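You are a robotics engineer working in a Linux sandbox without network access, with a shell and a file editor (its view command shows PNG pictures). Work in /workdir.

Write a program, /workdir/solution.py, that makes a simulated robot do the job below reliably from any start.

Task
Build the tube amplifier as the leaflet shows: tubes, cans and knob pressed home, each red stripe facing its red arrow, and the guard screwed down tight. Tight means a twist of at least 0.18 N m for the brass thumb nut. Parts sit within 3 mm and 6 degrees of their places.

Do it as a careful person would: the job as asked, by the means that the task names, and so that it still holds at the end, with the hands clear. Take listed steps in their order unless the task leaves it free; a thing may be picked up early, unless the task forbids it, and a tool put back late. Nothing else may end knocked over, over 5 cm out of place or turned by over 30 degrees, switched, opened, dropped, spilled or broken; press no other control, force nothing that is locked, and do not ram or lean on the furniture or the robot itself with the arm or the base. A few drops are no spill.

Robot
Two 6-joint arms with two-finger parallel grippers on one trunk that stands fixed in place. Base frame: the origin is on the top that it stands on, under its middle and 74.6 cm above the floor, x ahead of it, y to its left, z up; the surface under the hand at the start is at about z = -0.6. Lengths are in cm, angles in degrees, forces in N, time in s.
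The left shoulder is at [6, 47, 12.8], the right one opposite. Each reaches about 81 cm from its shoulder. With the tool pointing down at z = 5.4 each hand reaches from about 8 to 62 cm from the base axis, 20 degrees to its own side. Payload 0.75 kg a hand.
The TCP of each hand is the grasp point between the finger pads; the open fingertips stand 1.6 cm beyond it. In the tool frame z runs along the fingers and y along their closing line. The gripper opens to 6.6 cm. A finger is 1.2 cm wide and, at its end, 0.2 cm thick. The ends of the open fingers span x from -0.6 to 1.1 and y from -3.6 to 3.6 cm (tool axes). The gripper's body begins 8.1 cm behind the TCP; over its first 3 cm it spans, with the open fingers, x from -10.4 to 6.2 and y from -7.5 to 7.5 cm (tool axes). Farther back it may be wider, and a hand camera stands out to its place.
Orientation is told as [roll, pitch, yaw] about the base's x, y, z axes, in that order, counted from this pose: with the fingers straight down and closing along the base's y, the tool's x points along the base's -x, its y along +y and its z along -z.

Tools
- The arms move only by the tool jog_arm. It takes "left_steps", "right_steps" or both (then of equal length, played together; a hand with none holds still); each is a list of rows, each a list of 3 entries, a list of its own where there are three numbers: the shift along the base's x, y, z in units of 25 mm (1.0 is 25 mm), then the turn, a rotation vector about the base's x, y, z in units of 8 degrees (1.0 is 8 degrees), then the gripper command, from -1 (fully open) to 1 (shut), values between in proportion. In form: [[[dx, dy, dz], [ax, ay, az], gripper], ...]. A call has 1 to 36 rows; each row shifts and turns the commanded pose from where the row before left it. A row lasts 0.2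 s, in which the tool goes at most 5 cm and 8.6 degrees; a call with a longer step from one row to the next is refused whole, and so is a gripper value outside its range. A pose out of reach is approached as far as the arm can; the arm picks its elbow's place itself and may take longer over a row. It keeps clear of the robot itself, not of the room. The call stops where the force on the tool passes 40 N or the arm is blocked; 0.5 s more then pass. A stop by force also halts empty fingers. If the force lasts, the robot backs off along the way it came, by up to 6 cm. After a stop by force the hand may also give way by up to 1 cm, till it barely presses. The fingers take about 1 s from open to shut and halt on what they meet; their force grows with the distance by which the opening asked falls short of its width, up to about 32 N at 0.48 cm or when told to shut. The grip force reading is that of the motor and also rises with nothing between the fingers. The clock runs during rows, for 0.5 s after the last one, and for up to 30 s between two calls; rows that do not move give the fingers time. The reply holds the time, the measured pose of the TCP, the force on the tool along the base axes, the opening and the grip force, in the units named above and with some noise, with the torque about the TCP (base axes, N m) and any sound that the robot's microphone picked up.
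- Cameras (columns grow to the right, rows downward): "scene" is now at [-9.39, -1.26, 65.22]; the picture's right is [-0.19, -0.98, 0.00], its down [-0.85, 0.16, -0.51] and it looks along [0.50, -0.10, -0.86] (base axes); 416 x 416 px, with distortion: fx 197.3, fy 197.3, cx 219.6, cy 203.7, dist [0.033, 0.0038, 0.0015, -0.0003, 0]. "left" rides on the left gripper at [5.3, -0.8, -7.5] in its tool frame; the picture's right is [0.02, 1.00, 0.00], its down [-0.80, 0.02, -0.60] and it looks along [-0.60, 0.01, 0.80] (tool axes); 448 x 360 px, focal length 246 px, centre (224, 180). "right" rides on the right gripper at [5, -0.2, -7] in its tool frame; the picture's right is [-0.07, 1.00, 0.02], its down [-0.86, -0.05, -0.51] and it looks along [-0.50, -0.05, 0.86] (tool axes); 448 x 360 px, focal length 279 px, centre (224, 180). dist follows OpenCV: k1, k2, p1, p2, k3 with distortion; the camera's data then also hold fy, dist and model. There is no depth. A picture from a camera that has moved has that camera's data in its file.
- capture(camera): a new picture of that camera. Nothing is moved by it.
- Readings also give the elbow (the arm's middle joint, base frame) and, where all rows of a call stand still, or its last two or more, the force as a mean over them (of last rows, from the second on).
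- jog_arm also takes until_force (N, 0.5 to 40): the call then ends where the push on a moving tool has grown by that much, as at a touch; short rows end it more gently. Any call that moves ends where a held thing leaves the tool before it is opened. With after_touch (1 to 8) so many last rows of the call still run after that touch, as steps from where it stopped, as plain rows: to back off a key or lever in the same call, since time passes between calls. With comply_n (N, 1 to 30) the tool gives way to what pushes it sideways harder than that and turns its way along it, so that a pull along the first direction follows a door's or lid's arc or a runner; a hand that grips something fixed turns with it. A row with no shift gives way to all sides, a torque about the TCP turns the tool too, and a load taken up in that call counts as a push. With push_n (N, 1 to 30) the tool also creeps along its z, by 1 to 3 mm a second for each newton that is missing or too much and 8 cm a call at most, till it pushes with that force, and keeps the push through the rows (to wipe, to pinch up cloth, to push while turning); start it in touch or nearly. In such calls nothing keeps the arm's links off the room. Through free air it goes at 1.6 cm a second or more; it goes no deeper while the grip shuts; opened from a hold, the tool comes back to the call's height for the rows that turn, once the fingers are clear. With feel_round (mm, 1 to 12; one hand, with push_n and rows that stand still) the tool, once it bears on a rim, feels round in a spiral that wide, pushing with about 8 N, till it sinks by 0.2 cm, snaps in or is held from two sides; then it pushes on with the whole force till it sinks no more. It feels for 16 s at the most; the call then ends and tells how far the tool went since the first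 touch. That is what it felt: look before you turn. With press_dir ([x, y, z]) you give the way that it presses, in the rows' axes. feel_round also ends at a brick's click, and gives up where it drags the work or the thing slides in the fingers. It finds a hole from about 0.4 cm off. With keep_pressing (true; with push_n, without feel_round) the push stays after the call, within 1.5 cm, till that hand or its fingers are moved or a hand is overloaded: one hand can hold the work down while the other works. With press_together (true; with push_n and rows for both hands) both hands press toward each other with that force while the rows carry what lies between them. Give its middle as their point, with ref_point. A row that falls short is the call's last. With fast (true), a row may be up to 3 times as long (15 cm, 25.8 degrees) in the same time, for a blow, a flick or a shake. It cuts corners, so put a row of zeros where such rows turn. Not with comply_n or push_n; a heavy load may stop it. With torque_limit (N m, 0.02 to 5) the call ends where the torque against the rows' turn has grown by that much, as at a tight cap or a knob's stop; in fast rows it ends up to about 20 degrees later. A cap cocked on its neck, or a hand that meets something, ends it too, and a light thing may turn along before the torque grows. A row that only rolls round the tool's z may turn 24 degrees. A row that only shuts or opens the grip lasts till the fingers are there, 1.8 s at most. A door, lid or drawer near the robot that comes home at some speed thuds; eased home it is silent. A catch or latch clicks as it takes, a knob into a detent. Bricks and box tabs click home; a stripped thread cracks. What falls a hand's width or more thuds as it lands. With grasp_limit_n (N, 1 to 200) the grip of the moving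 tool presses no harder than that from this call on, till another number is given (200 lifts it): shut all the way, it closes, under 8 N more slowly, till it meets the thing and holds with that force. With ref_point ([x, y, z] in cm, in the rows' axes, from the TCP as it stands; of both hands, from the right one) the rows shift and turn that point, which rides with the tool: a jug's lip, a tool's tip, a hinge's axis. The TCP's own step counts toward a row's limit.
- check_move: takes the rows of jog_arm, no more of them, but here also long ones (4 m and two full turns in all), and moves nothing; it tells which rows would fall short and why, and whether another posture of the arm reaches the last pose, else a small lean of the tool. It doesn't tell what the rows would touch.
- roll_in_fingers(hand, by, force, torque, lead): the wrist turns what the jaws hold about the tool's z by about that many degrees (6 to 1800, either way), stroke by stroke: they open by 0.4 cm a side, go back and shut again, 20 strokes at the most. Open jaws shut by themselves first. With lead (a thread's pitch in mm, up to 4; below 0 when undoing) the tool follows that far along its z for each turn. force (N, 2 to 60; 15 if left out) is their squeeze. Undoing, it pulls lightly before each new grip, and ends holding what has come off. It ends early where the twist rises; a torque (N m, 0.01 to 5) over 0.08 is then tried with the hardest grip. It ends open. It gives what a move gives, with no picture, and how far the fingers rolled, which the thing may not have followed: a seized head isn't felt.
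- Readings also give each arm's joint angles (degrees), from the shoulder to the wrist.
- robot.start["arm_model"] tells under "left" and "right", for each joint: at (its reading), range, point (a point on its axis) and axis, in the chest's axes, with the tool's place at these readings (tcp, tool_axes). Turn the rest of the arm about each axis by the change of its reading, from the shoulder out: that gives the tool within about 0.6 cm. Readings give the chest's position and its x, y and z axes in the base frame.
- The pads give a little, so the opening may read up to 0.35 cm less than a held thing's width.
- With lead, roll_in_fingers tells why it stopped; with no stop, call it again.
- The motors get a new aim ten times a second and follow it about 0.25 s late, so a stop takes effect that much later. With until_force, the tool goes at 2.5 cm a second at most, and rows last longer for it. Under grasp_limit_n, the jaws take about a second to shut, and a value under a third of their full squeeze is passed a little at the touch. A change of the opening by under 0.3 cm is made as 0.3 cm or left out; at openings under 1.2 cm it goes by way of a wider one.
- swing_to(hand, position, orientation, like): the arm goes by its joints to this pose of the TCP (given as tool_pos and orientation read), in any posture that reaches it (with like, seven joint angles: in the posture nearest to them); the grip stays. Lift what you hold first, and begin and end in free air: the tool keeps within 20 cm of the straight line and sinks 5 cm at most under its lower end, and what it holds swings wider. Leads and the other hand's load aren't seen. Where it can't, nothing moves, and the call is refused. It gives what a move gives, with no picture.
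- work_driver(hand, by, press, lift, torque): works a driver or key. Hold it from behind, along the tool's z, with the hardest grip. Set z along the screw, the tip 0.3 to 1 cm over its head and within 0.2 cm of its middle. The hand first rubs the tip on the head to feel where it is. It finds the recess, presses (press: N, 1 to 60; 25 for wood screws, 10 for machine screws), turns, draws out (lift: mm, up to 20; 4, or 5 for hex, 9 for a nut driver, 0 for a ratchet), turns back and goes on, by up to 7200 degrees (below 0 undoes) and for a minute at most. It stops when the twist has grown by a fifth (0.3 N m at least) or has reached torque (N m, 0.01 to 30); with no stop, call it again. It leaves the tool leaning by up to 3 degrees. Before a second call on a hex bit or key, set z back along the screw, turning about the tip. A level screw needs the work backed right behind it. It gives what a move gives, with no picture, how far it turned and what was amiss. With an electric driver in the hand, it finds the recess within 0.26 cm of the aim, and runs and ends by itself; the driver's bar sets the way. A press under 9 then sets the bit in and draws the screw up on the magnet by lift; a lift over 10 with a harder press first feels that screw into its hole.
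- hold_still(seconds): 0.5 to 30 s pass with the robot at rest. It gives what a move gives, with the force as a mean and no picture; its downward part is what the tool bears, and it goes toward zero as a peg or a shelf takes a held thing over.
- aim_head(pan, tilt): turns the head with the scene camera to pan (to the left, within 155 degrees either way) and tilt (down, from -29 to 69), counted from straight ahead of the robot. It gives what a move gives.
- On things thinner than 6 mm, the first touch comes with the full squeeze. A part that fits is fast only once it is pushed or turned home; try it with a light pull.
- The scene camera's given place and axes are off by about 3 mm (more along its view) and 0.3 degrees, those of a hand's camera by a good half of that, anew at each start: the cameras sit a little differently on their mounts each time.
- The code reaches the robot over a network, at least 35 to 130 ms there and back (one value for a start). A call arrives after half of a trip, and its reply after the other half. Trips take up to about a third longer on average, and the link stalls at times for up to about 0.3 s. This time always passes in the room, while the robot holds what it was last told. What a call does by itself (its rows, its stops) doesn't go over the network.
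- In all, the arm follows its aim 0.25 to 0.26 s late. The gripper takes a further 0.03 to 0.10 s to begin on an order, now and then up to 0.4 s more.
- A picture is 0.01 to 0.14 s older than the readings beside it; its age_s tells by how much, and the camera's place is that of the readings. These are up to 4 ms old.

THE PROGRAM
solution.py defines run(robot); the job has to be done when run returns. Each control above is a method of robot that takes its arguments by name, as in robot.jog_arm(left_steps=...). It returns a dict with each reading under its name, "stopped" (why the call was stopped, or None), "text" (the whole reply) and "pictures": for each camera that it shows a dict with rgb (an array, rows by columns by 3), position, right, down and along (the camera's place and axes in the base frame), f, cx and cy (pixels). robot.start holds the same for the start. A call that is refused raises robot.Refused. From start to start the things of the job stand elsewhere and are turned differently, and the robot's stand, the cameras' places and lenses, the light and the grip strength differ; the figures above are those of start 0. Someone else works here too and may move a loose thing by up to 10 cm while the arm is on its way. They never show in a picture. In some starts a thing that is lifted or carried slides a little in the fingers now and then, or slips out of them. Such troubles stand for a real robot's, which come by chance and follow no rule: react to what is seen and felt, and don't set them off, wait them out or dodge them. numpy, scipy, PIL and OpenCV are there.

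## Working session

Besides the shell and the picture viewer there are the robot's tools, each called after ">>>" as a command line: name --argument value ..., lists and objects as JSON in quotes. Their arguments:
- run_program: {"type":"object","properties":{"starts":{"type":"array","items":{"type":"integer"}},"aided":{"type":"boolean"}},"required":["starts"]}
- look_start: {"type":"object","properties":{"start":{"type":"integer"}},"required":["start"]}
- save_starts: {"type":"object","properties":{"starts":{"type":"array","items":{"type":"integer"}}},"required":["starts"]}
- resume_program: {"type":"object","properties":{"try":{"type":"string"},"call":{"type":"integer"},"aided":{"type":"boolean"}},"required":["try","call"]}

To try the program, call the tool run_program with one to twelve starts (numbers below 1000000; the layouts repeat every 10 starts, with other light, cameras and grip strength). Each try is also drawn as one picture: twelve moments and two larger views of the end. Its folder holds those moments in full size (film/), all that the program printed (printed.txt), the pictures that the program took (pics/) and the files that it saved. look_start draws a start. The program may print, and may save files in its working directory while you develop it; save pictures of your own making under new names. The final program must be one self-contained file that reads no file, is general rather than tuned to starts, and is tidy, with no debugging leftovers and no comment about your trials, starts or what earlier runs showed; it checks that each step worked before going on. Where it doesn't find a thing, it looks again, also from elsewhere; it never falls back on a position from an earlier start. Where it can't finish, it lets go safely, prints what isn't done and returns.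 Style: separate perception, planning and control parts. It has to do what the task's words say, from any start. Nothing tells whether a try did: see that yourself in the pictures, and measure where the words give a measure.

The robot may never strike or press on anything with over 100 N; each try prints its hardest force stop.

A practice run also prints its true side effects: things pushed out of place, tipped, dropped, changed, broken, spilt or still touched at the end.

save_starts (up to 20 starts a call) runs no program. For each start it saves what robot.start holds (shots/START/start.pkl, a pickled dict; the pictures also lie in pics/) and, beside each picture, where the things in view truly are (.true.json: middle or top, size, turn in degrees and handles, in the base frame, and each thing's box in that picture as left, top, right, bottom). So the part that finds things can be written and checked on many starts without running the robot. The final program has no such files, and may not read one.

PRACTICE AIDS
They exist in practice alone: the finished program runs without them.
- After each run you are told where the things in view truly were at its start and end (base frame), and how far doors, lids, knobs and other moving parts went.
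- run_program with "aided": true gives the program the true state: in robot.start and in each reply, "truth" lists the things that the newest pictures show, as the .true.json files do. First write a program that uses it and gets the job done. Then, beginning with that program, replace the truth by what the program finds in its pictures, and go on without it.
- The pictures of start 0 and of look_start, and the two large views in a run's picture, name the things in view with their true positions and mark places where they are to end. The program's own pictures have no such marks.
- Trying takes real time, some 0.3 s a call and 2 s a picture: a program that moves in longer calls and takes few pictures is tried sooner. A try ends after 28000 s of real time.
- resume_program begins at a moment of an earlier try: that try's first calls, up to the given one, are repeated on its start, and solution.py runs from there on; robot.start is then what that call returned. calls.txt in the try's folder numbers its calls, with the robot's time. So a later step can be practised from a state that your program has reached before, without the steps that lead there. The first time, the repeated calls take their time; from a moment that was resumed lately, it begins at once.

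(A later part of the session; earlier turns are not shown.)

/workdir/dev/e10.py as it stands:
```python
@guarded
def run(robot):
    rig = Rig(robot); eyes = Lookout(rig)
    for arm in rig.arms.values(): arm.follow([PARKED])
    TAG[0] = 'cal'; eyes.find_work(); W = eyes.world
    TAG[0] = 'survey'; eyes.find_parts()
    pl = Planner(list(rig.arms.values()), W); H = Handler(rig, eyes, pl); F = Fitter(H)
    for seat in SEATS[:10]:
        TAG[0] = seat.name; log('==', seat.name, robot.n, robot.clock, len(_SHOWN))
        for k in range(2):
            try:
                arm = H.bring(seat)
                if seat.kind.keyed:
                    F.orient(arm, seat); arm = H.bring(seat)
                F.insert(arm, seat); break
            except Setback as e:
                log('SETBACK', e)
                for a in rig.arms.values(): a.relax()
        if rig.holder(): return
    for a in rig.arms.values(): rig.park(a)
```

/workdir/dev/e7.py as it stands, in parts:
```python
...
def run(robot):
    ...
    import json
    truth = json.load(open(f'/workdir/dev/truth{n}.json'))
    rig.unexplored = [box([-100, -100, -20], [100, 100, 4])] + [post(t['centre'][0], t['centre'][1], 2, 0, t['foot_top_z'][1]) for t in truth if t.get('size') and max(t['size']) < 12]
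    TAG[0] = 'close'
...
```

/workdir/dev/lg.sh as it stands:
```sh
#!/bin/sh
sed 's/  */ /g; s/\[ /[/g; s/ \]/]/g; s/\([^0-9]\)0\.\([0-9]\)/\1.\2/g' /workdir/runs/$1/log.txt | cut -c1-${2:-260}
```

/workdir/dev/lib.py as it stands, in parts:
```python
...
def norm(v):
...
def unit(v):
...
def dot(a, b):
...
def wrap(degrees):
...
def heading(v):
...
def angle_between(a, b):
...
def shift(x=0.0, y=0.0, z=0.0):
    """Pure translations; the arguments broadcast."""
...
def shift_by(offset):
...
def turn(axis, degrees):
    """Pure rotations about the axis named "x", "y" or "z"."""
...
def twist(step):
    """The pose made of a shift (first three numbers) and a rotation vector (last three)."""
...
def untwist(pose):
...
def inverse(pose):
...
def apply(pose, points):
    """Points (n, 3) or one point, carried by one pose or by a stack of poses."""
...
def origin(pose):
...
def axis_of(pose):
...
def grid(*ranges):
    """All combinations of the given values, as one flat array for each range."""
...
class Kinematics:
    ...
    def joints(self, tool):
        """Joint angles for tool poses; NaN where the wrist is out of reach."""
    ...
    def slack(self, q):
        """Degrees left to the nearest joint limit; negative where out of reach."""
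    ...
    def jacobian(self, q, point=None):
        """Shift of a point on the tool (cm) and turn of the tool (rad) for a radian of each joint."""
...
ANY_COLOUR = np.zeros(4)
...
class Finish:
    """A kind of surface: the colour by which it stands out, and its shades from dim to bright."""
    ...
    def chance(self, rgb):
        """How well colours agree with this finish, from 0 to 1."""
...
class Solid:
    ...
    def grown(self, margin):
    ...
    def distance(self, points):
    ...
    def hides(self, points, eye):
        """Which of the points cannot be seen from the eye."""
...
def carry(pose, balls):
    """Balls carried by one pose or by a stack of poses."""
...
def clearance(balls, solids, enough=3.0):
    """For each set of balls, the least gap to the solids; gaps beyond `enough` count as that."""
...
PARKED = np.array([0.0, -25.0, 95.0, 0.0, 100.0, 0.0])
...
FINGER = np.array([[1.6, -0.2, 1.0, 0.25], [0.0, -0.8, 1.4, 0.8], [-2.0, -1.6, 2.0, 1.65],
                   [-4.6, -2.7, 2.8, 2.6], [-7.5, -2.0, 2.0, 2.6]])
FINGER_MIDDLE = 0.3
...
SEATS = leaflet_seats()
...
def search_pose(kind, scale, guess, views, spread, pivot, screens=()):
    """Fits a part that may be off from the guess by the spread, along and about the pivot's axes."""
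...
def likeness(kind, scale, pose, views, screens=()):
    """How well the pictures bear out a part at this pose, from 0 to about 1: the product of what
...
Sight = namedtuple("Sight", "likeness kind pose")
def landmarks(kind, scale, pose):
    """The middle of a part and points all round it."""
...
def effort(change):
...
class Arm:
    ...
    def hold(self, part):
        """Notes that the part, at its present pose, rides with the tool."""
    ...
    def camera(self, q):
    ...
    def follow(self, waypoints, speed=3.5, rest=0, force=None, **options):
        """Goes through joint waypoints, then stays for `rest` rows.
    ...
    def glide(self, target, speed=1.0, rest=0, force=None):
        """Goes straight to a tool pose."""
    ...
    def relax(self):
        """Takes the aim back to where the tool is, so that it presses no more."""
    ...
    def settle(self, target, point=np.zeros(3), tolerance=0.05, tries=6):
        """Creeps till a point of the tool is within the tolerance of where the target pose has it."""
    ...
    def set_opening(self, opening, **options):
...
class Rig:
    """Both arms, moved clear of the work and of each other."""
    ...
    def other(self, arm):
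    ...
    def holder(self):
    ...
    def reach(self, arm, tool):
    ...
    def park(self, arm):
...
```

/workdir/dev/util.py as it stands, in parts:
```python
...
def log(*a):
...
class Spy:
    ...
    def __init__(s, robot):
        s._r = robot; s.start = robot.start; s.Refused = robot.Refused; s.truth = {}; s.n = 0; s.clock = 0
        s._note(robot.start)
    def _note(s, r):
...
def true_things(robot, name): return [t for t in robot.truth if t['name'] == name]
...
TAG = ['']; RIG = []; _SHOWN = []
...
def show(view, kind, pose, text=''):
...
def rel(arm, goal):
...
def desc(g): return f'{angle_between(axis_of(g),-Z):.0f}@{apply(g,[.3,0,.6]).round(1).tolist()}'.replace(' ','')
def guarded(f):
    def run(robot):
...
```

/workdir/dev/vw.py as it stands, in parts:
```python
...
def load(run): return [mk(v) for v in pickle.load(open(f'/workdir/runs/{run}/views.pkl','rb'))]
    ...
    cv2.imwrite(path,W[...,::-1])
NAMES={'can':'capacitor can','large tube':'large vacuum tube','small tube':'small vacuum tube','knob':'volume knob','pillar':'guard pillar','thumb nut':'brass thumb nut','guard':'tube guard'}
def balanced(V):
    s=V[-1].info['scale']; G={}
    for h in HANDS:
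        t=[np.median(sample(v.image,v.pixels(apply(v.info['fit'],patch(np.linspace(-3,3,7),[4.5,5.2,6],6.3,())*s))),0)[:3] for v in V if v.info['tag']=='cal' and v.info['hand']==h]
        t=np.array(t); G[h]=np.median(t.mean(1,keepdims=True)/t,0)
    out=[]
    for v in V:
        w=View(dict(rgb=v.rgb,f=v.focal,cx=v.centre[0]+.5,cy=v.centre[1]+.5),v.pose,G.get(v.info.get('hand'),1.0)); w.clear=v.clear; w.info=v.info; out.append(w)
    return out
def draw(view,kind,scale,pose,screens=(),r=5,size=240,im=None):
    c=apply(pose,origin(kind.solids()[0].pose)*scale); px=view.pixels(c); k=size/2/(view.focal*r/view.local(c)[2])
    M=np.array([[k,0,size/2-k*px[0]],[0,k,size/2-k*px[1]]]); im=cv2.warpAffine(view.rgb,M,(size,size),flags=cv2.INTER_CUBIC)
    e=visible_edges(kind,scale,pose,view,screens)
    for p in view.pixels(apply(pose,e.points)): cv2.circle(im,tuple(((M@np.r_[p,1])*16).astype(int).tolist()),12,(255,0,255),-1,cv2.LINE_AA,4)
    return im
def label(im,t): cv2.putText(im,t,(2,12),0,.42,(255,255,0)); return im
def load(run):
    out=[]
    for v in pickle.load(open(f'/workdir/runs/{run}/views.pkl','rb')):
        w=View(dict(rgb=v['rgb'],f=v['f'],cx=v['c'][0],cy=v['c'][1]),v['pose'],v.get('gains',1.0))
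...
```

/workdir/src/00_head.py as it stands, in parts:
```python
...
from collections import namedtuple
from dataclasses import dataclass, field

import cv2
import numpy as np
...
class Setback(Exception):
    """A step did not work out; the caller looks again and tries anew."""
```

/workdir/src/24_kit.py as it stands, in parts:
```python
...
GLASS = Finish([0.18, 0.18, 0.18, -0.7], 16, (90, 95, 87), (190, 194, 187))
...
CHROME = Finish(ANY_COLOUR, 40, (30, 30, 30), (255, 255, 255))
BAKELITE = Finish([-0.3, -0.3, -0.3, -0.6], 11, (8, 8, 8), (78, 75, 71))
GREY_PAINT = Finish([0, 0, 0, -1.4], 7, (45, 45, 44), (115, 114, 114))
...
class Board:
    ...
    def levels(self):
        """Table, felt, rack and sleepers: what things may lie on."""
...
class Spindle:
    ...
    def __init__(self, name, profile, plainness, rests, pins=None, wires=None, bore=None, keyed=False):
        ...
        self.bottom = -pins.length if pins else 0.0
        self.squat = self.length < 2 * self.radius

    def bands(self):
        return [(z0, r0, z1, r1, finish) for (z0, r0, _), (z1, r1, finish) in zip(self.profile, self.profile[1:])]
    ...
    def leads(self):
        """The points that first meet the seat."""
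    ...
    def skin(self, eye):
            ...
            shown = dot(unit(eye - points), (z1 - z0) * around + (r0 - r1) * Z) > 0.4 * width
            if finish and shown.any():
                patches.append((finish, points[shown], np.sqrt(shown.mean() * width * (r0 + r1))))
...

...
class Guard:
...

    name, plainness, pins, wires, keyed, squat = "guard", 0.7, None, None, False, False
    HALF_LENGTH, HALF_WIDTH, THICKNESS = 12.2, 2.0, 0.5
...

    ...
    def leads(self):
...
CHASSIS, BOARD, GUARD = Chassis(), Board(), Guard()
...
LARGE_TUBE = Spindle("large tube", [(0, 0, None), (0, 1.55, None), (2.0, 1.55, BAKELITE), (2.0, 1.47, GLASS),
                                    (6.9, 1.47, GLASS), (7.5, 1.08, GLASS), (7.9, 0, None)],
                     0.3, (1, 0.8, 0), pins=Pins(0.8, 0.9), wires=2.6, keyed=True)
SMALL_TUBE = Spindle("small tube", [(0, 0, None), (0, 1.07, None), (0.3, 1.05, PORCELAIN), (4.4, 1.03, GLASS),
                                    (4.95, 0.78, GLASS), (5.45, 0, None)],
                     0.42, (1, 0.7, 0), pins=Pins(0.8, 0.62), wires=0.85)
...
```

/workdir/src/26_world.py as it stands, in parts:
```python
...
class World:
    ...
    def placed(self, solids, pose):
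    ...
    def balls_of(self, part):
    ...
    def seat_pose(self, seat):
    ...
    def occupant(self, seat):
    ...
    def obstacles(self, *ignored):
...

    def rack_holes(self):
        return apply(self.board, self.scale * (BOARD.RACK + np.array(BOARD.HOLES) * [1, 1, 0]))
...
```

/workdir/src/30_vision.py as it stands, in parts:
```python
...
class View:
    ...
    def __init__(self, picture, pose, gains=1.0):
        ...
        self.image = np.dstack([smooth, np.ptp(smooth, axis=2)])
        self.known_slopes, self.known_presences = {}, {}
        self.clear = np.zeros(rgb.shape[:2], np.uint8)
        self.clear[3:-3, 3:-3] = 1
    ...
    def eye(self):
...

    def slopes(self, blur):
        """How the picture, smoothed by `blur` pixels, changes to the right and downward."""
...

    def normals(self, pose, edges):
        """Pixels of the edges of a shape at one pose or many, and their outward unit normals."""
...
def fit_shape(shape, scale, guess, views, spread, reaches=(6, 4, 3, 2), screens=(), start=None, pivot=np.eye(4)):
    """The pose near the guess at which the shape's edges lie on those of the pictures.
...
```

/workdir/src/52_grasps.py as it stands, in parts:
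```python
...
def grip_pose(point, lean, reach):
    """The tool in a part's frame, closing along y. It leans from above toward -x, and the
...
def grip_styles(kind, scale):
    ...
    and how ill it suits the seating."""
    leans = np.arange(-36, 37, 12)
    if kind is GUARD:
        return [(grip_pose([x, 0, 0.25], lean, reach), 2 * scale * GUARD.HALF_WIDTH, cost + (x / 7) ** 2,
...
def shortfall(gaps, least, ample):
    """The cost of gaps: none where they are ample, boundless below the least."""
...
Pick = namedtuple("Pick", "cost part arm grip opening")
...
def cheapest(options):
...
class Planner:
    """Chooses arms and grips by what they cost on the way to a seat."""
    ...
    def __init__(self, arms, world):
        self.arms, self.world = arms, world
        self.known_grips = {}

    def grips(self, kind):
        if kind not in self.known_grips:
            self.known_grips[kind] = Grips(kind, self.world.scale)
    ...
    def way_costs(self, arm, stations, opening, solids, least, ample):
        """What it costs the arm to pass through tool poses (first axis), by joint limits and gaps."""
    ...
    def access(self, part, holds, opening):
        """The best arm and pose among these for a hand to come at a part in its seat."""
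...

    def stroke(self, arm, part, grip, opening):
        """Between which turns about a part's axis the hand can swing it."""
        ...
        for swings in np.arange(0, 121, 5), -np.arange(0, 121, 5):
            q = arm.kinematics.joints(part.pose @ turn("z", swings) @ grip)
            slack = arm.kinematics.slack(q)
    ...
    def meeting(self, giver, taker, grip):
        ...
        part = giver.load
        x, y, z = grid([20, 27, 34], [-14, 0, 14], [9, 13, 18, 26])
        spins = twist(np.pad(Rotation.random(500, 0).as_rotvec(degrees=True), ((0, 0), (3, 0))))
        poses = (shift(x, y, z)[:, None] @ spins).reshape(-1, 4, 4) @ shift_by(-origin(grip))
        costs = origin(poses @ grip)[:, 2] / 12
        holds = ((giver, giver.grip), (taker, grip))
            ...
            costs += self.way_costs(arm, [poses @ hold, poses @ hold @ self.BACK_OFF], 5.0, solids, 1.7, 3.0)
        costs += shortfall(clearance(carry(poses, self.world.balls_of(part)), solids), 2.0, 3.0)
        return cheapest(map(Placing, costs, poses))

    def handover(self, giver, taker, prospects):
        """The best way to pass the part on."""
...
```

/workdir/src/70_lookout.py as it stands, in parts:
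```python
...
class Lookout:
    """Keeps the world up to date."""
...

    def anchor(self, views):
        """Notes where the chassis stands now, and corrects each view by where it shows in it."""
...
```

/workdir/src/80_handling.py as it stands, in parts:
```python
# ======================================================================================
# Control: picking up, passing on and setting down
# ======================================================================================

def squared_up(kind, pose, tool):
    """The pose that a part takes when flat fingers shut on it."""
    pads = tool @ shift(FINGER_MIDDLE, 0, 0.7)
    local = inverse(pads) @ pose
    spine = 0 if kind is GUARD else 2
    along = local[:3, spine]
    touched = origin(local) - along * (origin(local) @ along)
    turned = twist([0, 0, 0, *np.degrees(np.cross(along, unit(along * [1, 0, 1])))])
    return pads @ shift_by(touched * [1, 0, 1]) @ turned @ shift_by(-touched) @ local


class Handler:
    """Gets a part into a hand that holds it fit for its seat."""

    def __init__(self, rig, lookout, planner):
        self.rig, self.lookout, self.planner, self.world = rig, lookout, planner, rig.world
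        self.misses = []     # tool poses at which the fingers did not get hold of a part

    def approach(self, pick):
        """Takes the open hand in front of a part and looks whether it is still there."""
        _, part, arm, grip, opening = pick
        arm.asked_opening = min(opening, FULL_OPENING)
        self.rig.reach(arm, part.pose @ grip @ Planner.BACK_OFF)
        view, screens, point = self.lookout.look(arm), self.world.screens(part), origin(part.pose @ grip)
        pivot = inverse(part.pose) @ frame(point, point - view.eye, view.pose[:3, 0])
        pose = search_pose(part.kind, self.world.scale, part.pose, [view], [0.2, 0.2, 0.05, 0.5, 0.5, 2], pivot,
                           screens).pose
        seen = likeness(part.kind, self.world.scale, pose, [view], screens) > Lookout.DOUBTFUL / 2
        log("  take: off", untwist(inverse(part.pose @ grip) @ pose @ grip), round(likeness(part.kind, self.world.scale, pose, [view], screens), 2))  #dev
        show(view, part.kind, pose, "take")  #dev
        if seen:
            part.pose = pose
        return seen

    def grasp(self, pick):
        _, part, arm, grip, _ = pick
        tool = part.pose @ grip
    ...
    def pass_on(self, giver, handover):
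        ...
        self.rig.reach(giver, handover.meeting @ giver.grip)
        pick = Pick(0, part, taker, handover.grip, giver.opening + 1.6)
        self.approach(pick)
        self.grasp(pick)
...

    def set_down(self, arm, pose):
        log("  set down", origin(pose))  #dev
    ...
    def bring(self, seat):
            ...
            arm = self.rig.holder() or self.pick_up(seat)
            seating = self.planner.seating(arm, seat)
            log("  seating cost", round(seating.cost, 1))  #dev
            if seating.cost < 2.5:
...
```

>>> run_program --starts '[4,5]' --aided true

```text
start 4: the program ran to its end; ended at 482 s after 213 calls; force stops 0; side effects: wj amp small1 is still touched; picture: runs/014_start4/film.png
truly, at the start (base frame, cm): amplifier chassis middle [40.2, 12.2, 8.4], turned -85.0 degrees; guard pillar middle [45.1, -14.6, 5.2], turned -15.0 degrees; guard pillar middle [43.5, -21.6, 5.2], turned -178.0 degrees; tube guard middle [26.5, -17.4, 1.8], turned 88.0 degrees; large vacuum tube middle [43.9, 31.0, 1.7], turned 31.0 degrees; large vacuum tube middle [41.0, 47.1, 1.6], turned 131.0 degrees; small vacuum tube middle [17.2, 19.8, 0.3], turned -140.0 degrees; small vacuum tube middle [15.2, 28.8, 0.3], turned -14.0 degrees; capacitor can middle [46.4, 35.9, 1.5], turned -68.0 degrees; capacitor can middle [18.1, 15.4, 0.5], turned -1.0 degrees; brass thumb nut middle [38.2, -28.1, 1.0], turned -40.0 degrees; brass thumb nut middle [32.1, -20.4, 1.0], turned 139.0 degrees; volume knob middle [24.0, 10.1, 1.1], turned 81.0 degrees; duster middle [30.9, -48.2, 0.8], its own corners [[25.2, -46.2, 0.5], [25.8, -54.3, -0.6], [39.0, -41.7, -0.6], [33.7, -34.5, -0.5]], 32% lying open; amplifier project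 board middle [36.9, 7.7, 0.7], turned -90.0 degrees; amplifier leaflet middle [66.2, 25.9, 13.0], turned -90.0 degrees
truly, at the end (base frame, cm): amplifier chassis middle [40.2, 12.2, 8.4], turned -85.0 degrees; guard pillar middle [45.1, -14.6, 5.2], turned -15.0 degrees; guard pillar middle [43.5, -21.6, 5.2], turned -178.0 degrees; tube guard middle [26.5, -17.4, 1.8], turned 87.0 degrees; large vacuum tube middle [43.9, 31.0, 1.7], turned 31.0 degrees; large vacuum tube middle [41.0, 47.2, 1.6], turned 132.0 degrees; small vacuum tube middle [17.2, 19.8, 0.3], turned -140.0 degrees; small vacuum tube middle [39.2, 19.0, 8.2], turned 178.0 degrees; capacitor can middle [46.4, 35.9, 1.5], turned -68.0 degrees; capacitor can middle [18.1, 15.4, 0.5], turned -1.0 degrees; brass thumb nut middle [38.3, -28.1, 1.0], turned -40.0 degrees; brass thumb nut middle [32.1, -20.4, 1.0], turned 139.0 degrees; volume knob middle [24.0, 10.1, 1.1], turned 81.0 degrees; amplifier project board middle [36.9, 7.7, 0.7], turned -90.0 degrees; amplifier leaflet middle [66.2, 25.9, 13.0], turned -90.0 degrees; duster middle [30.9, -48.2, 0.8], its own corners [[25.2, -46.2, 0.5], [25.8, -54.3, -0.6], [39.0, -41.7, -0.6], [33.7, -34.5, -0.5]], 32% lying open

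start 5: the program ran to its end; ended at 450 s after 198 calls; force stops 0; side effects: wj amp is still touched; picture: runs/014_start5/film.png
truly, at the start (base frame, cm): amplifier chassis middle [40.9, -8.7, 8.7], turned -86.0 degrees; guard pillar middle [46.6, -27.9, 5.4], turned -93.0 degrees; guard pillar middle [45.2, -37.8, 5.4], turned -92.0 degrees; tube guard middle [26.3, -33.8, 1.9], turned 90.0 degrees; large vacuum tube middle [43.8, 29.1, 1.8], turned -81.0 degrees; large vacuum tube middle [48.2, 13.3, 1.8], turned 85.0 degrees; small vacuum tube middle [19.0, 6.4, 0.8], turned -86.0 degrees; small vacuum tube middle [17.0, -9.4, 0.3], turned -76.0 degrees; capacitor can middle [42.9, 21.8, 1.5], turned 48.0 degrees; capacitor can middle [24.9, -9.3, 1.5], turned -101.0 degrees; brass thumb nut middle [17.9, -15.0, 0.1], turned -152.0 degrees; brass thumb nut middle [35.1, -40.6, 1.1], turned 2.0 degrees; volume knob middle [18.3, 3.2, 0.2], turned -13.0 degrees; amplifier project board middle [37.5, -7.7, 0.8], turned -90.0 degrees; amplifier leaflet middle [66.5, 11.6, 13.3], turned -89.0 degrees
truly, at the end (base frame, cm): amplifier chassis middle [40.9, -8.7, 8.7], turned -86.0 degrees; guard pillar middle [46.6, -27.9, 5.4], turned -93.0 degrees; guard pillar middle [45.3, -37.8, 5.4], turned -92.0 degrees; tube guard middle [26.3, -33.8, 1.9], turned 90.0 degrees; large vacuum tube middle [43.8, 29.1, 1.8], turned -81.0 degrees; large vacuum tube middle [48.2, 13.3, 1.8], turned 85.0 degrees; small vacuum tube middle [19.0, 6.5, 0.8], turned -89.0 degrees; small vacuum tube middle [42.7, 1.6, 6.3], turned -10.0 degrees; capacitor can middle [42.9, 21.8, 1.5], turned 48.0 degrees; capacitor can middle [24.9, -9.3, 1.5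], turned -101.0 degrees; brass thumb nut middle [17.9, -15.0, 0.1], turned -152.0 degrees; brass thumb nut middle [35.1, -40.6, 1.1], turned 2.0 degrees; volume knob middle [18.3, 3.2, 0.2], turned -13.0 degrees; amplifier project board middle [37.5, -7.7, 0.8], turned -90.0 degrees; amplifier leaflet middle [66.5, 11.6, 13.3], turned -89.0 degrees; purple band t-shirt middle [32.6, 51.8, 3.6], its own corners (two of the hem, then the upper outer ends) [[19.5, 51.9, -0.3], [33.4, 54.2, -0.6], [22.3, 39.6, -0.6], [24.7, 58.3, -0.6]], the middle of its top edge [45.4, 48.9, -0.2], 13% lying open
```

```bash
cd /workdir; dev/lg.sh '014*' | grep -v "^found"
```

```text
 confirm .92 [-.13 -.04 0.] 2
 pick 5.4 left 74@[-.4,.0,3.5] 4.0 [13.12 29.31 .25]
 take: off [.01 -.01 0. .07 .11 -.21] .87
 at [-.02 -.01 -.04 -.42 .32 -.21]
 shut 1.86 32.6
 seating cost inf
 pass 5.6 106@[.4,-.0,.8] [18.9 .09 12.06]
 take: off [.15 .05 .06 .12 0. -.42] .19
 at [-.04 .07 -.03 -.21 -.08 -.18]
 shut 1.86 33.0
 seating cost inf
 pass 2.9 0@[.0,.0,3.4] [27.5 10.35 7.53]
 take: off [.01 .23 -.01 -.12 .04 .26] .61
 at [.12 -.04 .07 -.13 -.06 .01]
 shut 1.86 32.7
 seating cost .3
goal [39.26 18.96 5.97] [39.43 16.48 88.74 .7 74.63 119.77]
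peck 0 0 [0. -.05 -.03] [.1, -1.7, 4.6] ([39.1, 19.0, 8.3], 5.3, 0)
peck .15 0 [-0. -.03 -.07] [-.3, -2.3, 8.6] ([39.2, 19.1, 8.3], 5.2, 1)
peck .3 0 [-.02 -.03 -.09] [.4, -.4, 5.0] ([39.2, 19.1, 8.3], 5.3, 1)
peck .45 0 [.6 -.24 .63] [4.5, -4.2, 17.2] ([39.7, 18.9, 9.0], 6.0, 0)
peck -.15 0 [.01 -.04 .35] [.3, -.4, 7.4] ([39.1, 19.1, 8.7], 5.7, 1)
peck -.3 0 [-.11 -.04 .01] [3.6, -.7, 4.6] ([39.0, 19.0, 8.4], 5.3, 1)
peck 0 .15 [-.09 0. -.09] [3.1, -3.3, 6.8] ([39.1, 19.1, 8.3], 5.3, 1)
peck 0 .3 [.07 .25 .63] [.1, -1.3, 13.0] ([39.2, 19.4, 9.0], 6.0, 1)
peck 0 -.15 [-.05 -.09 -.08] [2.7, -1.0, 5.4] ([39.1, 19.0, 8.3], 5.3, 1)
peck 0 -.3 [-.02 -.11 -.11] [-.7, 1.1, 7.2] ([39.1, 19.0, 8.3], 5.3, 1)
before [.29 .18 .89] [-7.8, 5.8, -.4] ([39.5, 19.3, 9.3], 6.2, 1)
push4 [.7 -.13 .63] [-1.6, 2.2, 2.7] ([39.8, 19.0, 9.0], 6.0, 1)
still [.68 -.11 .63] [-1.5, 1.4, 2.8] ([39.8, 19.0, 9.0], 6.0, 1)
 # 191 jog_arm 445.2 the left tool went since the first touch: [-.75, .06, -.84] | stopped in row 10 (left hand): it sank and bears again, or is held from two sides; the commanded pose is now the measured one
feel 445.2 [-.04 -.1 -.21] [5.8, -5.1, 8.7] ([39.1, 19.0, 8.3], 5.2, 1)
still [-.04 -.13 -.21] [7.2, -5.7, 8.2] ([39.1, 19.0, 8.3], 5.2, 1)
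released [0. 0. 0.] [-.1, .6, -5.8] ([39.1, 19.1, 8.3], 5.3, 0)
0.2251672748267654 0@[-.0,.0,6.1] left
top 4 [.01 .08 .02] [-3.4, 2.5, 5.7] .72 ([39.1, 19.1, 8.3], 5.2, 0)
top 10 [.16 -.08 .01] [5.8, -5.0, 15.4] .72 ([39.2, 19.0, 8.2], 5.2, 3)
 # 210 jog_arm 477.8 heard: snap
top 18 [.2 -.09 -.14] [2.6, -2.7, 23.1] .8 ([39.2, 19.0, 8.2], 5.1, 4)
top 28 [.07 -.12 -.28] [-.7, -2.2, 31.7] .99 ([39.2, 19.0, 8.2], 5.1, 1)
still [.07 -.12 -.28] [.7, -1.1, 31.7] ['right_elbow', 'chest position', 'chest axes', 'head pan, tilt', 'truth', 'pictures']
 confirm 1.17 [-.03 -.05 .02] 2
 pick 3.3 left 90@[-.3,.0,1.0] 4.1 [16.75 -7.02 .25]
 take: off [-.01 .07 -.01 -.04 .19 .07] 1.21
 at [-.11 -.15 -.06 .16 -.01 -.03]
 shut 1.93 31.7
 seating cost inf
 pass 3.5 12@[.0,.0,3.5] [19.91 -10.56 6.72]
 take: off [.06 -.07 .03 -.02 0. .03] .0
 at [-.02 .14 .07 -.05 .18 -.13]
 shut 1.93 32.1
 seating cost .8
goal [40.17 -1.29 6.3] [51.92 37.53 54.1 3.29 76.58 -12.4]
peck 0 0 [-.01 .08 -.07] [3.0, 1.7, 7.7] ([39.8, -1.5, 8.6], 5.4, 1)
peck .15 0 [.04 -.03 -.06] [-2.6, -1.6, 2.6] ([39.9, -1.6, 8.6], 5.5, 0)
peck .3 0 [.47 .44 .69] [8.1, 11.7, 14.9] ([40.3, -1.2, 9.4], 6.2, 2)
peck .45 0 [.51 .35 .68] [6.3, 8.9, 17.5] ([40.3, -1.3, 9.4], 6.2, 3)
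peck -.15 0 [.06 .18 .37] [3.4, 2.7, 5.8] ([39.8, -1.5, 9.1], 5.9, 3)
peck -.3 0 [-.1 .2 .6] [7.1, 9.6, 14.8] ([39.7, -1.5, 9.3], 6.1, 7)
peck 0 .15 [.24 .39 .05] [2.4, 3.4, 4.8] ([40.0, -1.3, 8.8], 5.5, 7)
peck 0 .3 [.19 .38 .26] [4.6, 4.5, 5.9] ([39.9, -1.3, 9.0], 5.8, 6)
peck 0 -.15 [.12 .13 .54] [8.8, 12.2, 15.5] ([39.9, -1.6, 9.3], 6.0, 11)
peck 0 -.3 [.2 .09 .52] [6.9, 10.5, 16.1] ([39.9, -1.7, 9.3], 6.0, 17)
before [.26 .15 .99] [-9.8, -13.5, -2.7] ([40.0, -1.6, 9.8], 6.5, 18)
push4 [.44 .53 .38] [-.9, .3, 7.4] ([40.2, -1.3, 9.2], 5.9, 20)
still [.44 .53 .38] [-.5, .8, 6.3] ([40.2, -1.3, 9.2], 5.9, 20)
 # 176 jog_arm 418.3 the right tool went since the first touch: [.13, .44, -.42] | stopped in row 10 (right hand): it sank and bears again, or is held from two sides; the commanded pose is now the measured one
feel 418.3 [.52 1.02 -.05] [.2, .7, 1.3] ([40.2, -.9, 9.0], 5.7, 36)
still [.52 1.03 -.05] [.3, .5, 1.7] ([40.3, -.9, 9.0], 5.7, 36)
released [0. 0. 0.] [-.6, 1.3, -5.8] ([42.6, 1.6, 6.3], 4.9, 90)
0.7672020607388765 12@[.0,.2,6.2] right
top 4 [-.17 -.09 -1.73] [12.6, 15.9, 2.8] .86 ([42.6, 1.6, 6.3], 4.9, 90)
top 10 [-.28 -.28 -5.24] [8.1, 10.8, 1.3] .86 ([42.6, 1.6, 6.3], 4.9, 90)
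top 18 [.06 .15 -5.53] [6.3, 8.4, 18.1] .77 ([42.6, 1.6, 6.3], 4.9, 90)
top 28 [.05 .15 -5.54] [-2.0, -3.3, 33.1] .77 ([42.7, 1.6, 6.3], 4.9, 90)
still [.05 .15 -5.54] [-2.1, -3.2, 32.2] ['right_elbow', 'chest position', 'chest axes', 'head pan, tilt', 'truth', 'pictures']
```

```bash
cd /workdir && python3 - <<'E'
import sys; sys.path.insert(0,'/workdir/dev'); from ed import *
sub('src/00_head.py','from dataclasses import dataclass, field\n','from dataclasses import dataclass, field\nfrom functools import lru_cache\n')
sub('src/30_vision.py','''        self.known_slopes, self.known_presences = {}, {}
''','')
cut('src/30_vision.py','    def slopes(','    def normals(','''    @lru_cache(maxsize=12)
    def slopes(self, blur):
        """How the picture, smoothed by `blur` pixels, changes to the right and downward."""
        smooth = cv2.GaussianBlur(self.image, (0, 0), blur)
        return [cv2.Sobel(smooth, cv2.CV_32F, *order, scale=np.hypot(blur, 1) / 8) * self.clear[..., None]
                for order in ((1, 0), (0, 1))]

    @lru_cache(maxsize=48)
    def presence(self, finish):
        """For each pixel, how surely it shows a small thing of this finish."""
        rgb = self.image[..., :3]
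        backdrop = cv2.medianBlur(np.minimum(rgb[::4, ::4], 255).astype(np.uint8), 27)
        unlike = norm(rgb - cv2.resize(backdrop, self.clear.shape[::-1]))
        shown = finish.chance(rgb) * np.tanh(cv2.GaussianBlur(unlike, (0, 0), 3) / 14) ** 2 * self.clear
        return cv2.GaussianBlur(shown, (0, 0), 2)

''')
sub('src/24_kit.py','(7.5, 1.08, GLASS), (7.9, 0, None)]','(7.5, 1.08, GLASS), (7.8, 0.55, GETTER), (7.9, 0, GETTER)]',
 '(4.95, 0.78, GLASS), (5.45, 0, None)]','(4.95, 0.78, GLASS), (5.33, 0.4, GETTER), (5.5, 0, GETTER)]',
 '''BAKELITE = Finish''','''GETTER = Finish(ANY_COLOUR, 200, (0, 0, 0), (255, 255, 255))
BAKELITE = Finish''','            if finish and shown.any():','            if finish not in (None, GETTER) and shown.any():')
sub('src/26_world.py','''    def rack_holes(self):''','''    def clutter(self, points, ways):
        """How ill things at these points stand out when seen from along the ways: 0 against the
        felt, more against the table, and 1 against anything else."""
        behind = points - ways * (points[..., 2:] - origin(self.board)[2]) / np.maximum(ways[..., 2:], 0.01)
        felt = self.placed(BOARD.levels(), self.board)[1].distance(behind) < 0.1
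        busy = (np.abs(behind[:, 0] - 31) > 25) | (np.abs(behind[:, 1]) > 45)
        for solid in self.screens():
            busy |= solid.grown(1.5).hides(behind, points - 4 * ways)
        return np.where(busy, 1.0, np.where(felt, 0.0, 0.25))

    def rack_holes(self):''')
sub('src/52_grasps.py','''        x, y, z = grid([20, 27, 34], [-14, 0, 14], [9, 13, 18, 26])
        spins = twist(np.pad(Rotation.random(500, 0).as_rotvec(degrees=True), ((0, 0), (3, 0))))
        poses = (shift(x, y, z)[:, None] @ spins).reshape(-1, 4, 4) @ shift_by(-origin(grip))
''','''        poses = self.midair @ shift_by(-origin(grip))
''','''        self.known_grips = {}
''','''        self.known_grips = {}
        spins = twist(np.pad(Rotation.random(500, 0).as_rotvec(degrees=True), ((0, 0), (3, 0))))
        self.midair = (shift(*grid([20, 27, 34], [-14, 0, 14], [9, 13, 18, 26]))[:, None] @ spins).reshape(-1, 4, 4)
''','''        costs += shortfall(clearance(carry(poses, self.world.balls_of(part)), solids), 2.0, 3.0)
        return cheapest(map(Placing, costs, poses))
''','''        return cheapest(map(Placing, costs + self.holding_costs(giver, poses), poses))

    def holding_costs(self, arm, poses):
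        """How ill poses suit the held part, by its room and by what its hand's camera has behind it."""
        part, world = arm.load, self.world
        middles = apply(poses, landmarks(part.kind, world.scale, np.eye(4))[0])
        return (shortfall(clearance(carry(poses, world.balls_of(part)), world.obstacles(part)), 2.0, 3.0)
                + 0.7 * world.clutter(middles, unit(origin(poses @ arm.grip @ arm.mount) - middles)))

    def showing(self, arm, sides):
        """The best pose in which to show the held part to the other hand's camera. One of the
        sides, given in the tool's frame, is to face upward before a plain backdrop."""
        part, world = arm.load, self.world
        poses = self.midair @ shift_by(-landmarks(part.kind, world.scale, np.eye(4))[0])
        q = arm.kinematics.joints(poses @ arm.grip)
        watcher = next(other for other in self.arms if other is not arm)
        options = []
        for side in sides:
            ways = (poses @ arm.grip)[:, :3, :3] @ side
            usable = (ways[:, 2] > 0.5) & (arm.kinematics.slack(q) > 5)
            middles, ways, shown = origin(self.midair[usable]), ways[usable], poses[usable]
            costs = (self.way_costs(arm, [shown @ arm.grip], arm.opening, world.obstacles(part), 1.7, 3.0)
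                     + self.holding_costs(arm, shown) + 1.5 * world.clutter(middles, ways) + middles[:, 2] / 12
                     + 0.3 * effort(q[usable] - arm.q) - 0.5 * dot(ways, unit(watcher.kinematics.shoulder - middles)))
            options += map(Placing, costs, shown)
        return cheapest(options)
''','''    leans = np.arange(-36, 37, 12)
''','''    leans = np.array([-36, -26, -17, -9, 0, 9, 17, 26, 36])
''')
cut('src/70_lookout.py','    def anchor(',None,'''    def drift(self, view):
        """The motion that takes the chassis from where it is known to be to where the view shows it."""
        world = self.world
        fit = fit_shape(CHASSIS, world.scale, world.chassis, [view], [0.2, 0.2, 0.08, 0.15, 0.15, 0.3], (10, 7, 5, 3, 2),
                        world.screens()[6:])
        log("    chassis", untwist(inverse(world.chassis) @ fit.pose), round(fit.support, 2), fit.count)  #dev
        return fit.pose @ inverse(world.chassis) if fit.support > 0.65 and fit.count > 40 else np.eye(4)

    def watch(self, arm, sides=(Y, -Y)):
        """Views of what an arm holds: its own, and the other hand's from one of the tool's sides."""
        middle = landmarks(arm.load.kind, self.world.scale, arm.load.pose)[0]

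        def merit(ways):
            facing = (ways @ arm.pose[:3, :3] @ np.transpose(sides)).max(1)
            return 2 * facing - (ways @ axis_of(arm.load.pose)) ** 2 - self.world.clutter(middle, ways)

        return self.vantage(self.rig.other(arm), middle, merit, slants=(5, 20, 35, 50, 64)) + [self.look(arm)]

    def measure_hold(self, arm, views):
        """Finds how a part sits between the fingers. False if the views leave that in doubt."""
        part, scale = arm.load, self.world.scale
        screens, pads = self.world.screens(part), arm.grip @ shift(FINGER_MIDDLE, 0, 1.0)
        sights = []
        for spread in [0.15, 0.06, 0.15, 0.6, 2, 0.6], [0.5, 0.08, 0.6, 0.8, 12, 0.8]:
            pose = search_pose(part.kind, scale, part.pose, views, spread, pads, screens).pose
            sights.append(Sight(likeness(part.kind, scale, pose, views, screens), part.kind, pose))
        near, far = sights
        best = far if far.likeness > 1.3 * near.likeness + 0.1 else near
        log("    hold", views[0].index, untwist(inverse(part.pose @ pads) @ best.pose @ pads), round(near.likeness, 2), round(far.likeness, 2), len(views), "err", true_error(arm, part.pose), true_error(arm, best.pose))  #dev
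        for view in views: show(view, part.kind, best.pose, "hold")  #dev
        if best.likeness > self.DOUBTFUL:
            part.pose = best.pose
            arm.hold(part)
        return best.likeness > self.DOUBTFUL
''')
sub('src/80_handling.py','''        pick = Pick(0, part, taker, handover.grip, giver.opening + 1.6)
''','''        if part.kind.slender:
            self.lookout.measure_hold(giver, self.lookout.watch(giver))
        pick = Pick(0, part, taker, handover.grip, giver.opening + 1.6)
''','''    def set_down(self''','''    def examine(self, arm):
        """Measures how the part sits in the fingers. A keyed one is turned till its stripe faces a camera."""
        part = arm.load
        if not part.kind.slender:
            self.lookout.measure_hold(arm, [self.lookout.look(arm)])
            return
        sides = [Y, -Y]
        for _ in range(6 if part.kind.keyed else 2):
            showing = self.planner.showing(arm, sides)
            if showing.pose is None:
                break
            self.rig.park(self.rig.other(arm))
            self.rig.reach(arm, showing.pose @ arm.grip)
            side = max(sides, key=lambda side: arm.pose[2, :3] @ side)
            views = self.lookout.watch(arm, [side])
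            measured = self.lookout.measure_hold(arm, views)
            squareness = self.lookout.read_stripe(part, views)
            arm.hold(part)
            if squareness > 0.75 if part.kind.keyed else measured:
                return
            sides = [arm.grip[0, :3] if part.oriented else (inverse(arm.grip) @ turn("z", 135) @ arm.grip)[:3, :3] @ side]
        if part.kind.keyed and not part.oriented:
            raise Setback(f"the stripe of the {part.kind.name} was not seen")

    def set_down(self''','''            seating = self.planner.seating(arm, seat)
''','''            if np.isfinite(self.planner.seating(arm, seat).cost):
                self.examine(arm)
            seating = self.planner.seating(arm, seat)
''')
sub('src/24_kit.py','''        self.squat = self.length < 2 * self.radius
''','''        self.squat = self.length < 2 * self.radius
        self.slender = not self.squat
''','''name, plainness, pins, wires, keyed, squat = "guard", 0.7, None, None, False, False''','''name, plainness = "guard", 0.7
    pins = wires = keyed = squat = slender = None''')
open('src/85_fitting.py','w').write('''# ======================================================================================
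# Control: putting parts into their seats and fastening them
# ======================================================================================

class Fitter:
    HOVER = 0.4
    TIGHT = 0.3

    def __init__(self, handler):
        self.handler = handler
        self.rig, self.lookout, self.planner, self.world = handler.rig, handler.lookout, handler.planner, handler.world

    def aim(self, arm, pose):
        """Holds the part accurately at a pose."""
        tool = pose @ arm.grip
        if norm(origin(tool - arm.pose)) > 0.35:
            arm.glide(tool, speed=0.5, rest=3)
        arm.settle(tool, apply(inverse(arm.grip), self.world.scale * arm.load.kind.leads().mean(0)))

    def lower(self, arm, seat, goal):
        """Lowers the held part gently into the mouth of its seat. False if it stays on the rim."""
        part, entry = arm.load, self.world.scale * seat.entry
        depth = min(entry, 1.4)
        self.aim(arm, shift(z=entry + self.HOVER) @ goal)
        log("  hover", rel(arm, goal), true_state(arm.robot, part))  #dev
        lowered = shift(z=entry - depth - origin(part.pose - goal)[2]) @ arm.pose
        for force in (-2, 2, 6):
            arm.glide(lowered, speed=0.15, rest=3, force=force)
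            log("  down", force, rel(arm, goal), arm.reply[arm.hand + "_force"], true_state(arm.robot, part))  #dev
            sunk = entry - origin(part.pose - goal)[2]
            if sunk < 0.22 and force > 0 or sunk > depth - 0.1:
                break
        arm.relax()
        return sunk > 0.36

    def insert(self, arm, seat):
        part = arm.load
        goal = self.planner.seating(arm, seat).pose
        if seat.fastening == "screw":
            goal = goal @ turn("z", 0.8 * self.planner.stroke(arm, part, goal, arm.grip, arm.opening + 1.0)[0])
        self.rig.park(self.rig.other(arm))
        self.rig.reach(arm, shift(z=seat.entry + 1.8) @ goal @ arm.grip)
        view = self.lookout.look(arm)
        drift = self.lookout.drift(view)
        show(view, [part.kind, CHASSIS], [part.pose, drift @ self.world.chassis], "hover")  #dev
        goal = shift_by(origin(drift @ goal - goal) * [1, 1, 0]) @ goal
        if not part.kind.slender:
            self.lookout.measure_hold(arm, [view])
        for offset in ((0, 0), (0, 0), (0.2, 0), (-0.1, 0.17), (-0.1, -0.17)):
            if self.lower(arm, seat, shift(*offset) @ goal):
                break
            arm.glide(shift(z=0.6) @ arm.pose, speed=0.4, rest=2)
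        else:
            arm.glide(shift(z=1.5) @ arm.pose)
            raise Setback(f"the {seat.name} did not go in")
        if seat.fastening == "rest":
            arm.glide(goal @ arm.grip, speed=0.7, rest=3, force=1)
            log("  rest", rel(arm, goal), arm.reply[arm.hand + "_force"], true_state(arm.robot, part))  #dev
        part.seat = seat
        if seat.fastening == "screw":
            self.screw(arm, part, goal, arm.grip)
        self.handler.let_go(arm)
        part.pose = goal
        show(self.lookout.look(arm), part.kind, goal, "done"); log("  released", true_state(arm.robot, part))  #dev

    def press_home(self, part):
        """Presses on the part's top with the fingertips, ever harder, till it snaps in."""
        top = self.world.scale * (part.kind.length - (0.15 if part.kind.wires else 0)) * Z
        holds = np.concatenate([turn("z", np.arange(0, 360, 15)) @ grip_pose(top, lean, 0) for lean in range(-30, 31, 5)])
        _, _, arm, grip, opening = self.planner.access(part, holds, 0.8)
        tool = part.pose @ grip
        log("  top", arm.hand, desc(grip))  #dev
        self.rig.park(self.rig.other(arm))
        arm.set_opening(opening)
        self.rig.reach(arm, tool @ shift(z=-2))
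        arm.glide(shift(z=0.9) @ tool, speed=0.4, rest=3)
        arm.settle(shift(z=0.9) @ tool, FINGER[0, 0] * Z)
        arm.heard, lean = "", np.zeros(3)
        for force in (2, 8, 14, 20, 26, 32, 38):
            arm.glide(shift_by(lean) @ tool, speed=0.15, rest=3, force=force)
            lean -= 0.8 * origin(arm.pose - tool) * [1, 1, 0]
            log("    press", force, origin(arm.pose - tool), arm.reply[arm.hand + "_force"], true_state(arm.robot, part), joint_state(arm))  #dev
            if "snap" in arm.heard or origin(tool - arm.pose)[2] > 0.7:
                break
        part.fast = "snap" in arm.heard
        arm.relax()
        arm.glide(arm.pose @ shift(z=-3), speed=0.6)
        show(self.lookout.look(arm), part.kind, part.pose, "pressed"); log("  pressed", true_state(arm.robot, part))  #dev

    def screw(self, arm, part, goal, grip):
        """Turns the nut clockwise, stroke by stroke, till it is tight."""
        opening = arm.opening + 1.0
        first, last = self.planner.stroke(arm, part, goal, grip, opening)
        start, height = 0, origin(part.pose - goal)[2]
        log("  stroke", first, last, desc(grip))  #dev
        for _ in range(int(4000 / max(first - last, 30))):
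            swings = np.linspace(start, last, 25)
            tools = shift(z=height) @ goal @ turn("z", swings) @ grip
            free = arm.follow(arm.kinematics.joints(tools), rest=3, force=3, torque_limit=self.TIGHT + 0.1)
            log("    turn", rel(arm, goal)[:3], arm.torque, arm.reply[arm.hand + "_force"], true_state(arm.robot, part))  #dev
            part.fast = arm.torque[2] > self.TIGHT
            arm.relax()
            if part.fast:
                break
            arm.load = None
            arm.set_opening(opening)
            start, height = first, 0.1
            tools = shift(z=height) @ goal @ turn("z", np.linspace(heading((inverse(goal) @ part.pose)[:3, 0]), start, 25)) @ grip
            arm.follow(arm.kinematics.joints(tools), rest=2)
            arm.settle(tools[-1], tolerance=0.1, tries=2)
            arm.set_opening(0.0)
            part.pose = tools[-1] @ inverse(grip)
            arm.hold(part)
''')
sub('src/52_grasps.py','def stroke(self, arm, part, grip, opening):','def stroke(self, arm, part, pose, grip, opening):','q = arm.kinematics.joints(part.pose @ turn("z", swings) @ grip)','q = arm.kinematics.joints(pose @ turn("z", swings) @ grip)')
sub('dev/util.py','def guarded(f):','''NAMES={'can':'capacitor can','large tube':'large vacuum tube','small tube':'small vacuum tube','knob':'volume knob','pillar':'guard pillar','thumb nut':'brass thumb nut','guard':'tube guard'}
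def _true(robot, kind, pose):
    W = RIG[0].world; ch = true_things(robot, 'amplifier chassis')
    if ch: robot.ch = ch[0]
    off = origin(W.chassis) - [*robot.ch['centre'][:2], robot.ch['foot_top_z'][0] + W.scale * CHASSIS.HEIGHT]
    c = apply(pose, W.scale * Z * (.25 if kind is GUARD else (kind.length + kind.bottom) / 2))
    t = min(true_things(robot, NAMES[kind.name]), key=lambda t: norm(t['centre'] + off - c), default=None)
    return (c, t['centre'] + off, t) if t else (c, c * np.nan, dict(tilt=np.nan, yaw=np.nan))
def true_error(arm, pose):
    c, tc, t = _true(arm.robot, arm.load.kind, pose)
    return np.r_[(c - tc) @ arm.pose[:3, :3], angle_between(axis_of(pose), Z) - t['tilt']].round(1)
def true_state(robot, part):
    W = RIG[0].world; c, tc, t = _true(robot, part.kind, part.pose)
    home = min((_true(robot, part.kind, W.seat_pose(s))[0] for s in SEATS if s.kind is part.kind), key=lambda h: norm(h - c))
    return f"T{(tc - home).round(1)} t{t['tilt']} y{wrap(t['yaw'] - robot.ch['yaw']):.0f}"
def joint_state(arm):
    tau = arm.kinematics.jacobian(arm.motors).T @ np.r_[np.array(arm.reply[arm.hand + '_force']) / 100, arm.torque]
    if arm.strain is None: return ''
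    return f"{(arm.aim(arm.course, arm.sense) + arm.strain - arm.aim(arm.q, 0))[[1, 2, 4]].round(1)} {(-tau / arm.STIFFNESS)[[1, 2, 4]].round(1)}"
def guarded(f):''',"s.clock = 0\n","s.clock = 0; s.ch = next((t for t in robot.start.get('truth') or [] if t['name'] == 'amplifier chassis'), dict(centre=[0, 0, 0], foot_top_z=[0, 0], yaw=0))\n")
open('dev/e10.py','w').write('''@guarded
def run(robot):
    rig = Rig(robot); eyes = Lookout(rig)
    for arm in rig.arms.values(): arm.follow([PARKED])
    TAG[0] = 'cal'; eyes.find_work(); W = eyes.world
    TAG[0] = 'survey'; eyes.find_parts()
    pl = Planner(list(rig.arms.values()), W); H = Handler(rig, eyes, pl); F = Fitter(H)
    for seat in SEATS[6:] if W.chassis[1, 3] > 0 else SEATS[0:6:2]:
        TAG[0] = seat.name; log('==', seat.name, robot.n, robot.clock, len(_SHOWN))
        for k in range(2):
            try:
                F.insert(H.bring(seat), seat)
                if seat.fastening == 'press': F.press_home(W.occupant(seat))
                break
            except Setback as e:
                log('SETBACK', e)
                for a in rig.arms.values(): a.relax()
                if W.occupant(seat): break
        if rig.holder(): return
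    for a in rig.arms.values(): rig.park(a)
''')
E
./build.sh dev/util.py dev/e10.py; cd dev; cat h6.py | head -20
```

```text
from vw import *
import sys,time
ALL=[CAN,CAN,LARGE_TUBE,LARGE_TUBE,SMALL_TUBE,SMALL_TUBE,KNOB,PILLAR,PILLAR,GUARD,NUT,NUT]
ims=[]
for n in map(int,sys.argv[1].split(',')):
    V,W,T,off=scene(n); S=[v for v in V if v.info['tag']=='survey']; t0=time.time()
    spots=free_spots(W,Lookout.WORK_MIDDLE,Lookout.WORK_REACH)
    C=[s for k in KINDS.values() for s in sights_of(W,k,S,spots,10)]
    P=distinct_parts(W,C,ALL+list(KINDS.values()))
    line=''
    for k in KINDS.values():
        tr=np.array([t['centre'] for t in T if t['name']==NAMES[k.name]])+off; line+=' |'+k.name[:3]
        for j,p in enumerate([p for p in P if p.kind is k]):
            m=mid(k,p.pose,W.scale); d=norm(tr-m).min()
            line+=f' {p.l:.2f}'+('' if d<1.2 else f'F[{m[0]:.0f},{m[1]:.0f}]')
            if j<ALL.count(k) and k.pins: ims.append(label(draw(nearest_views(S,landmarks(k,W.scale,p.pose),[],1)[0],k,W.scale,p.pose,r=5.5,size=130),f'{n} {p.l:.2f}'))
    print(n,f'{time.time()-t0:.0f}s',line)
save(ims,12)
```

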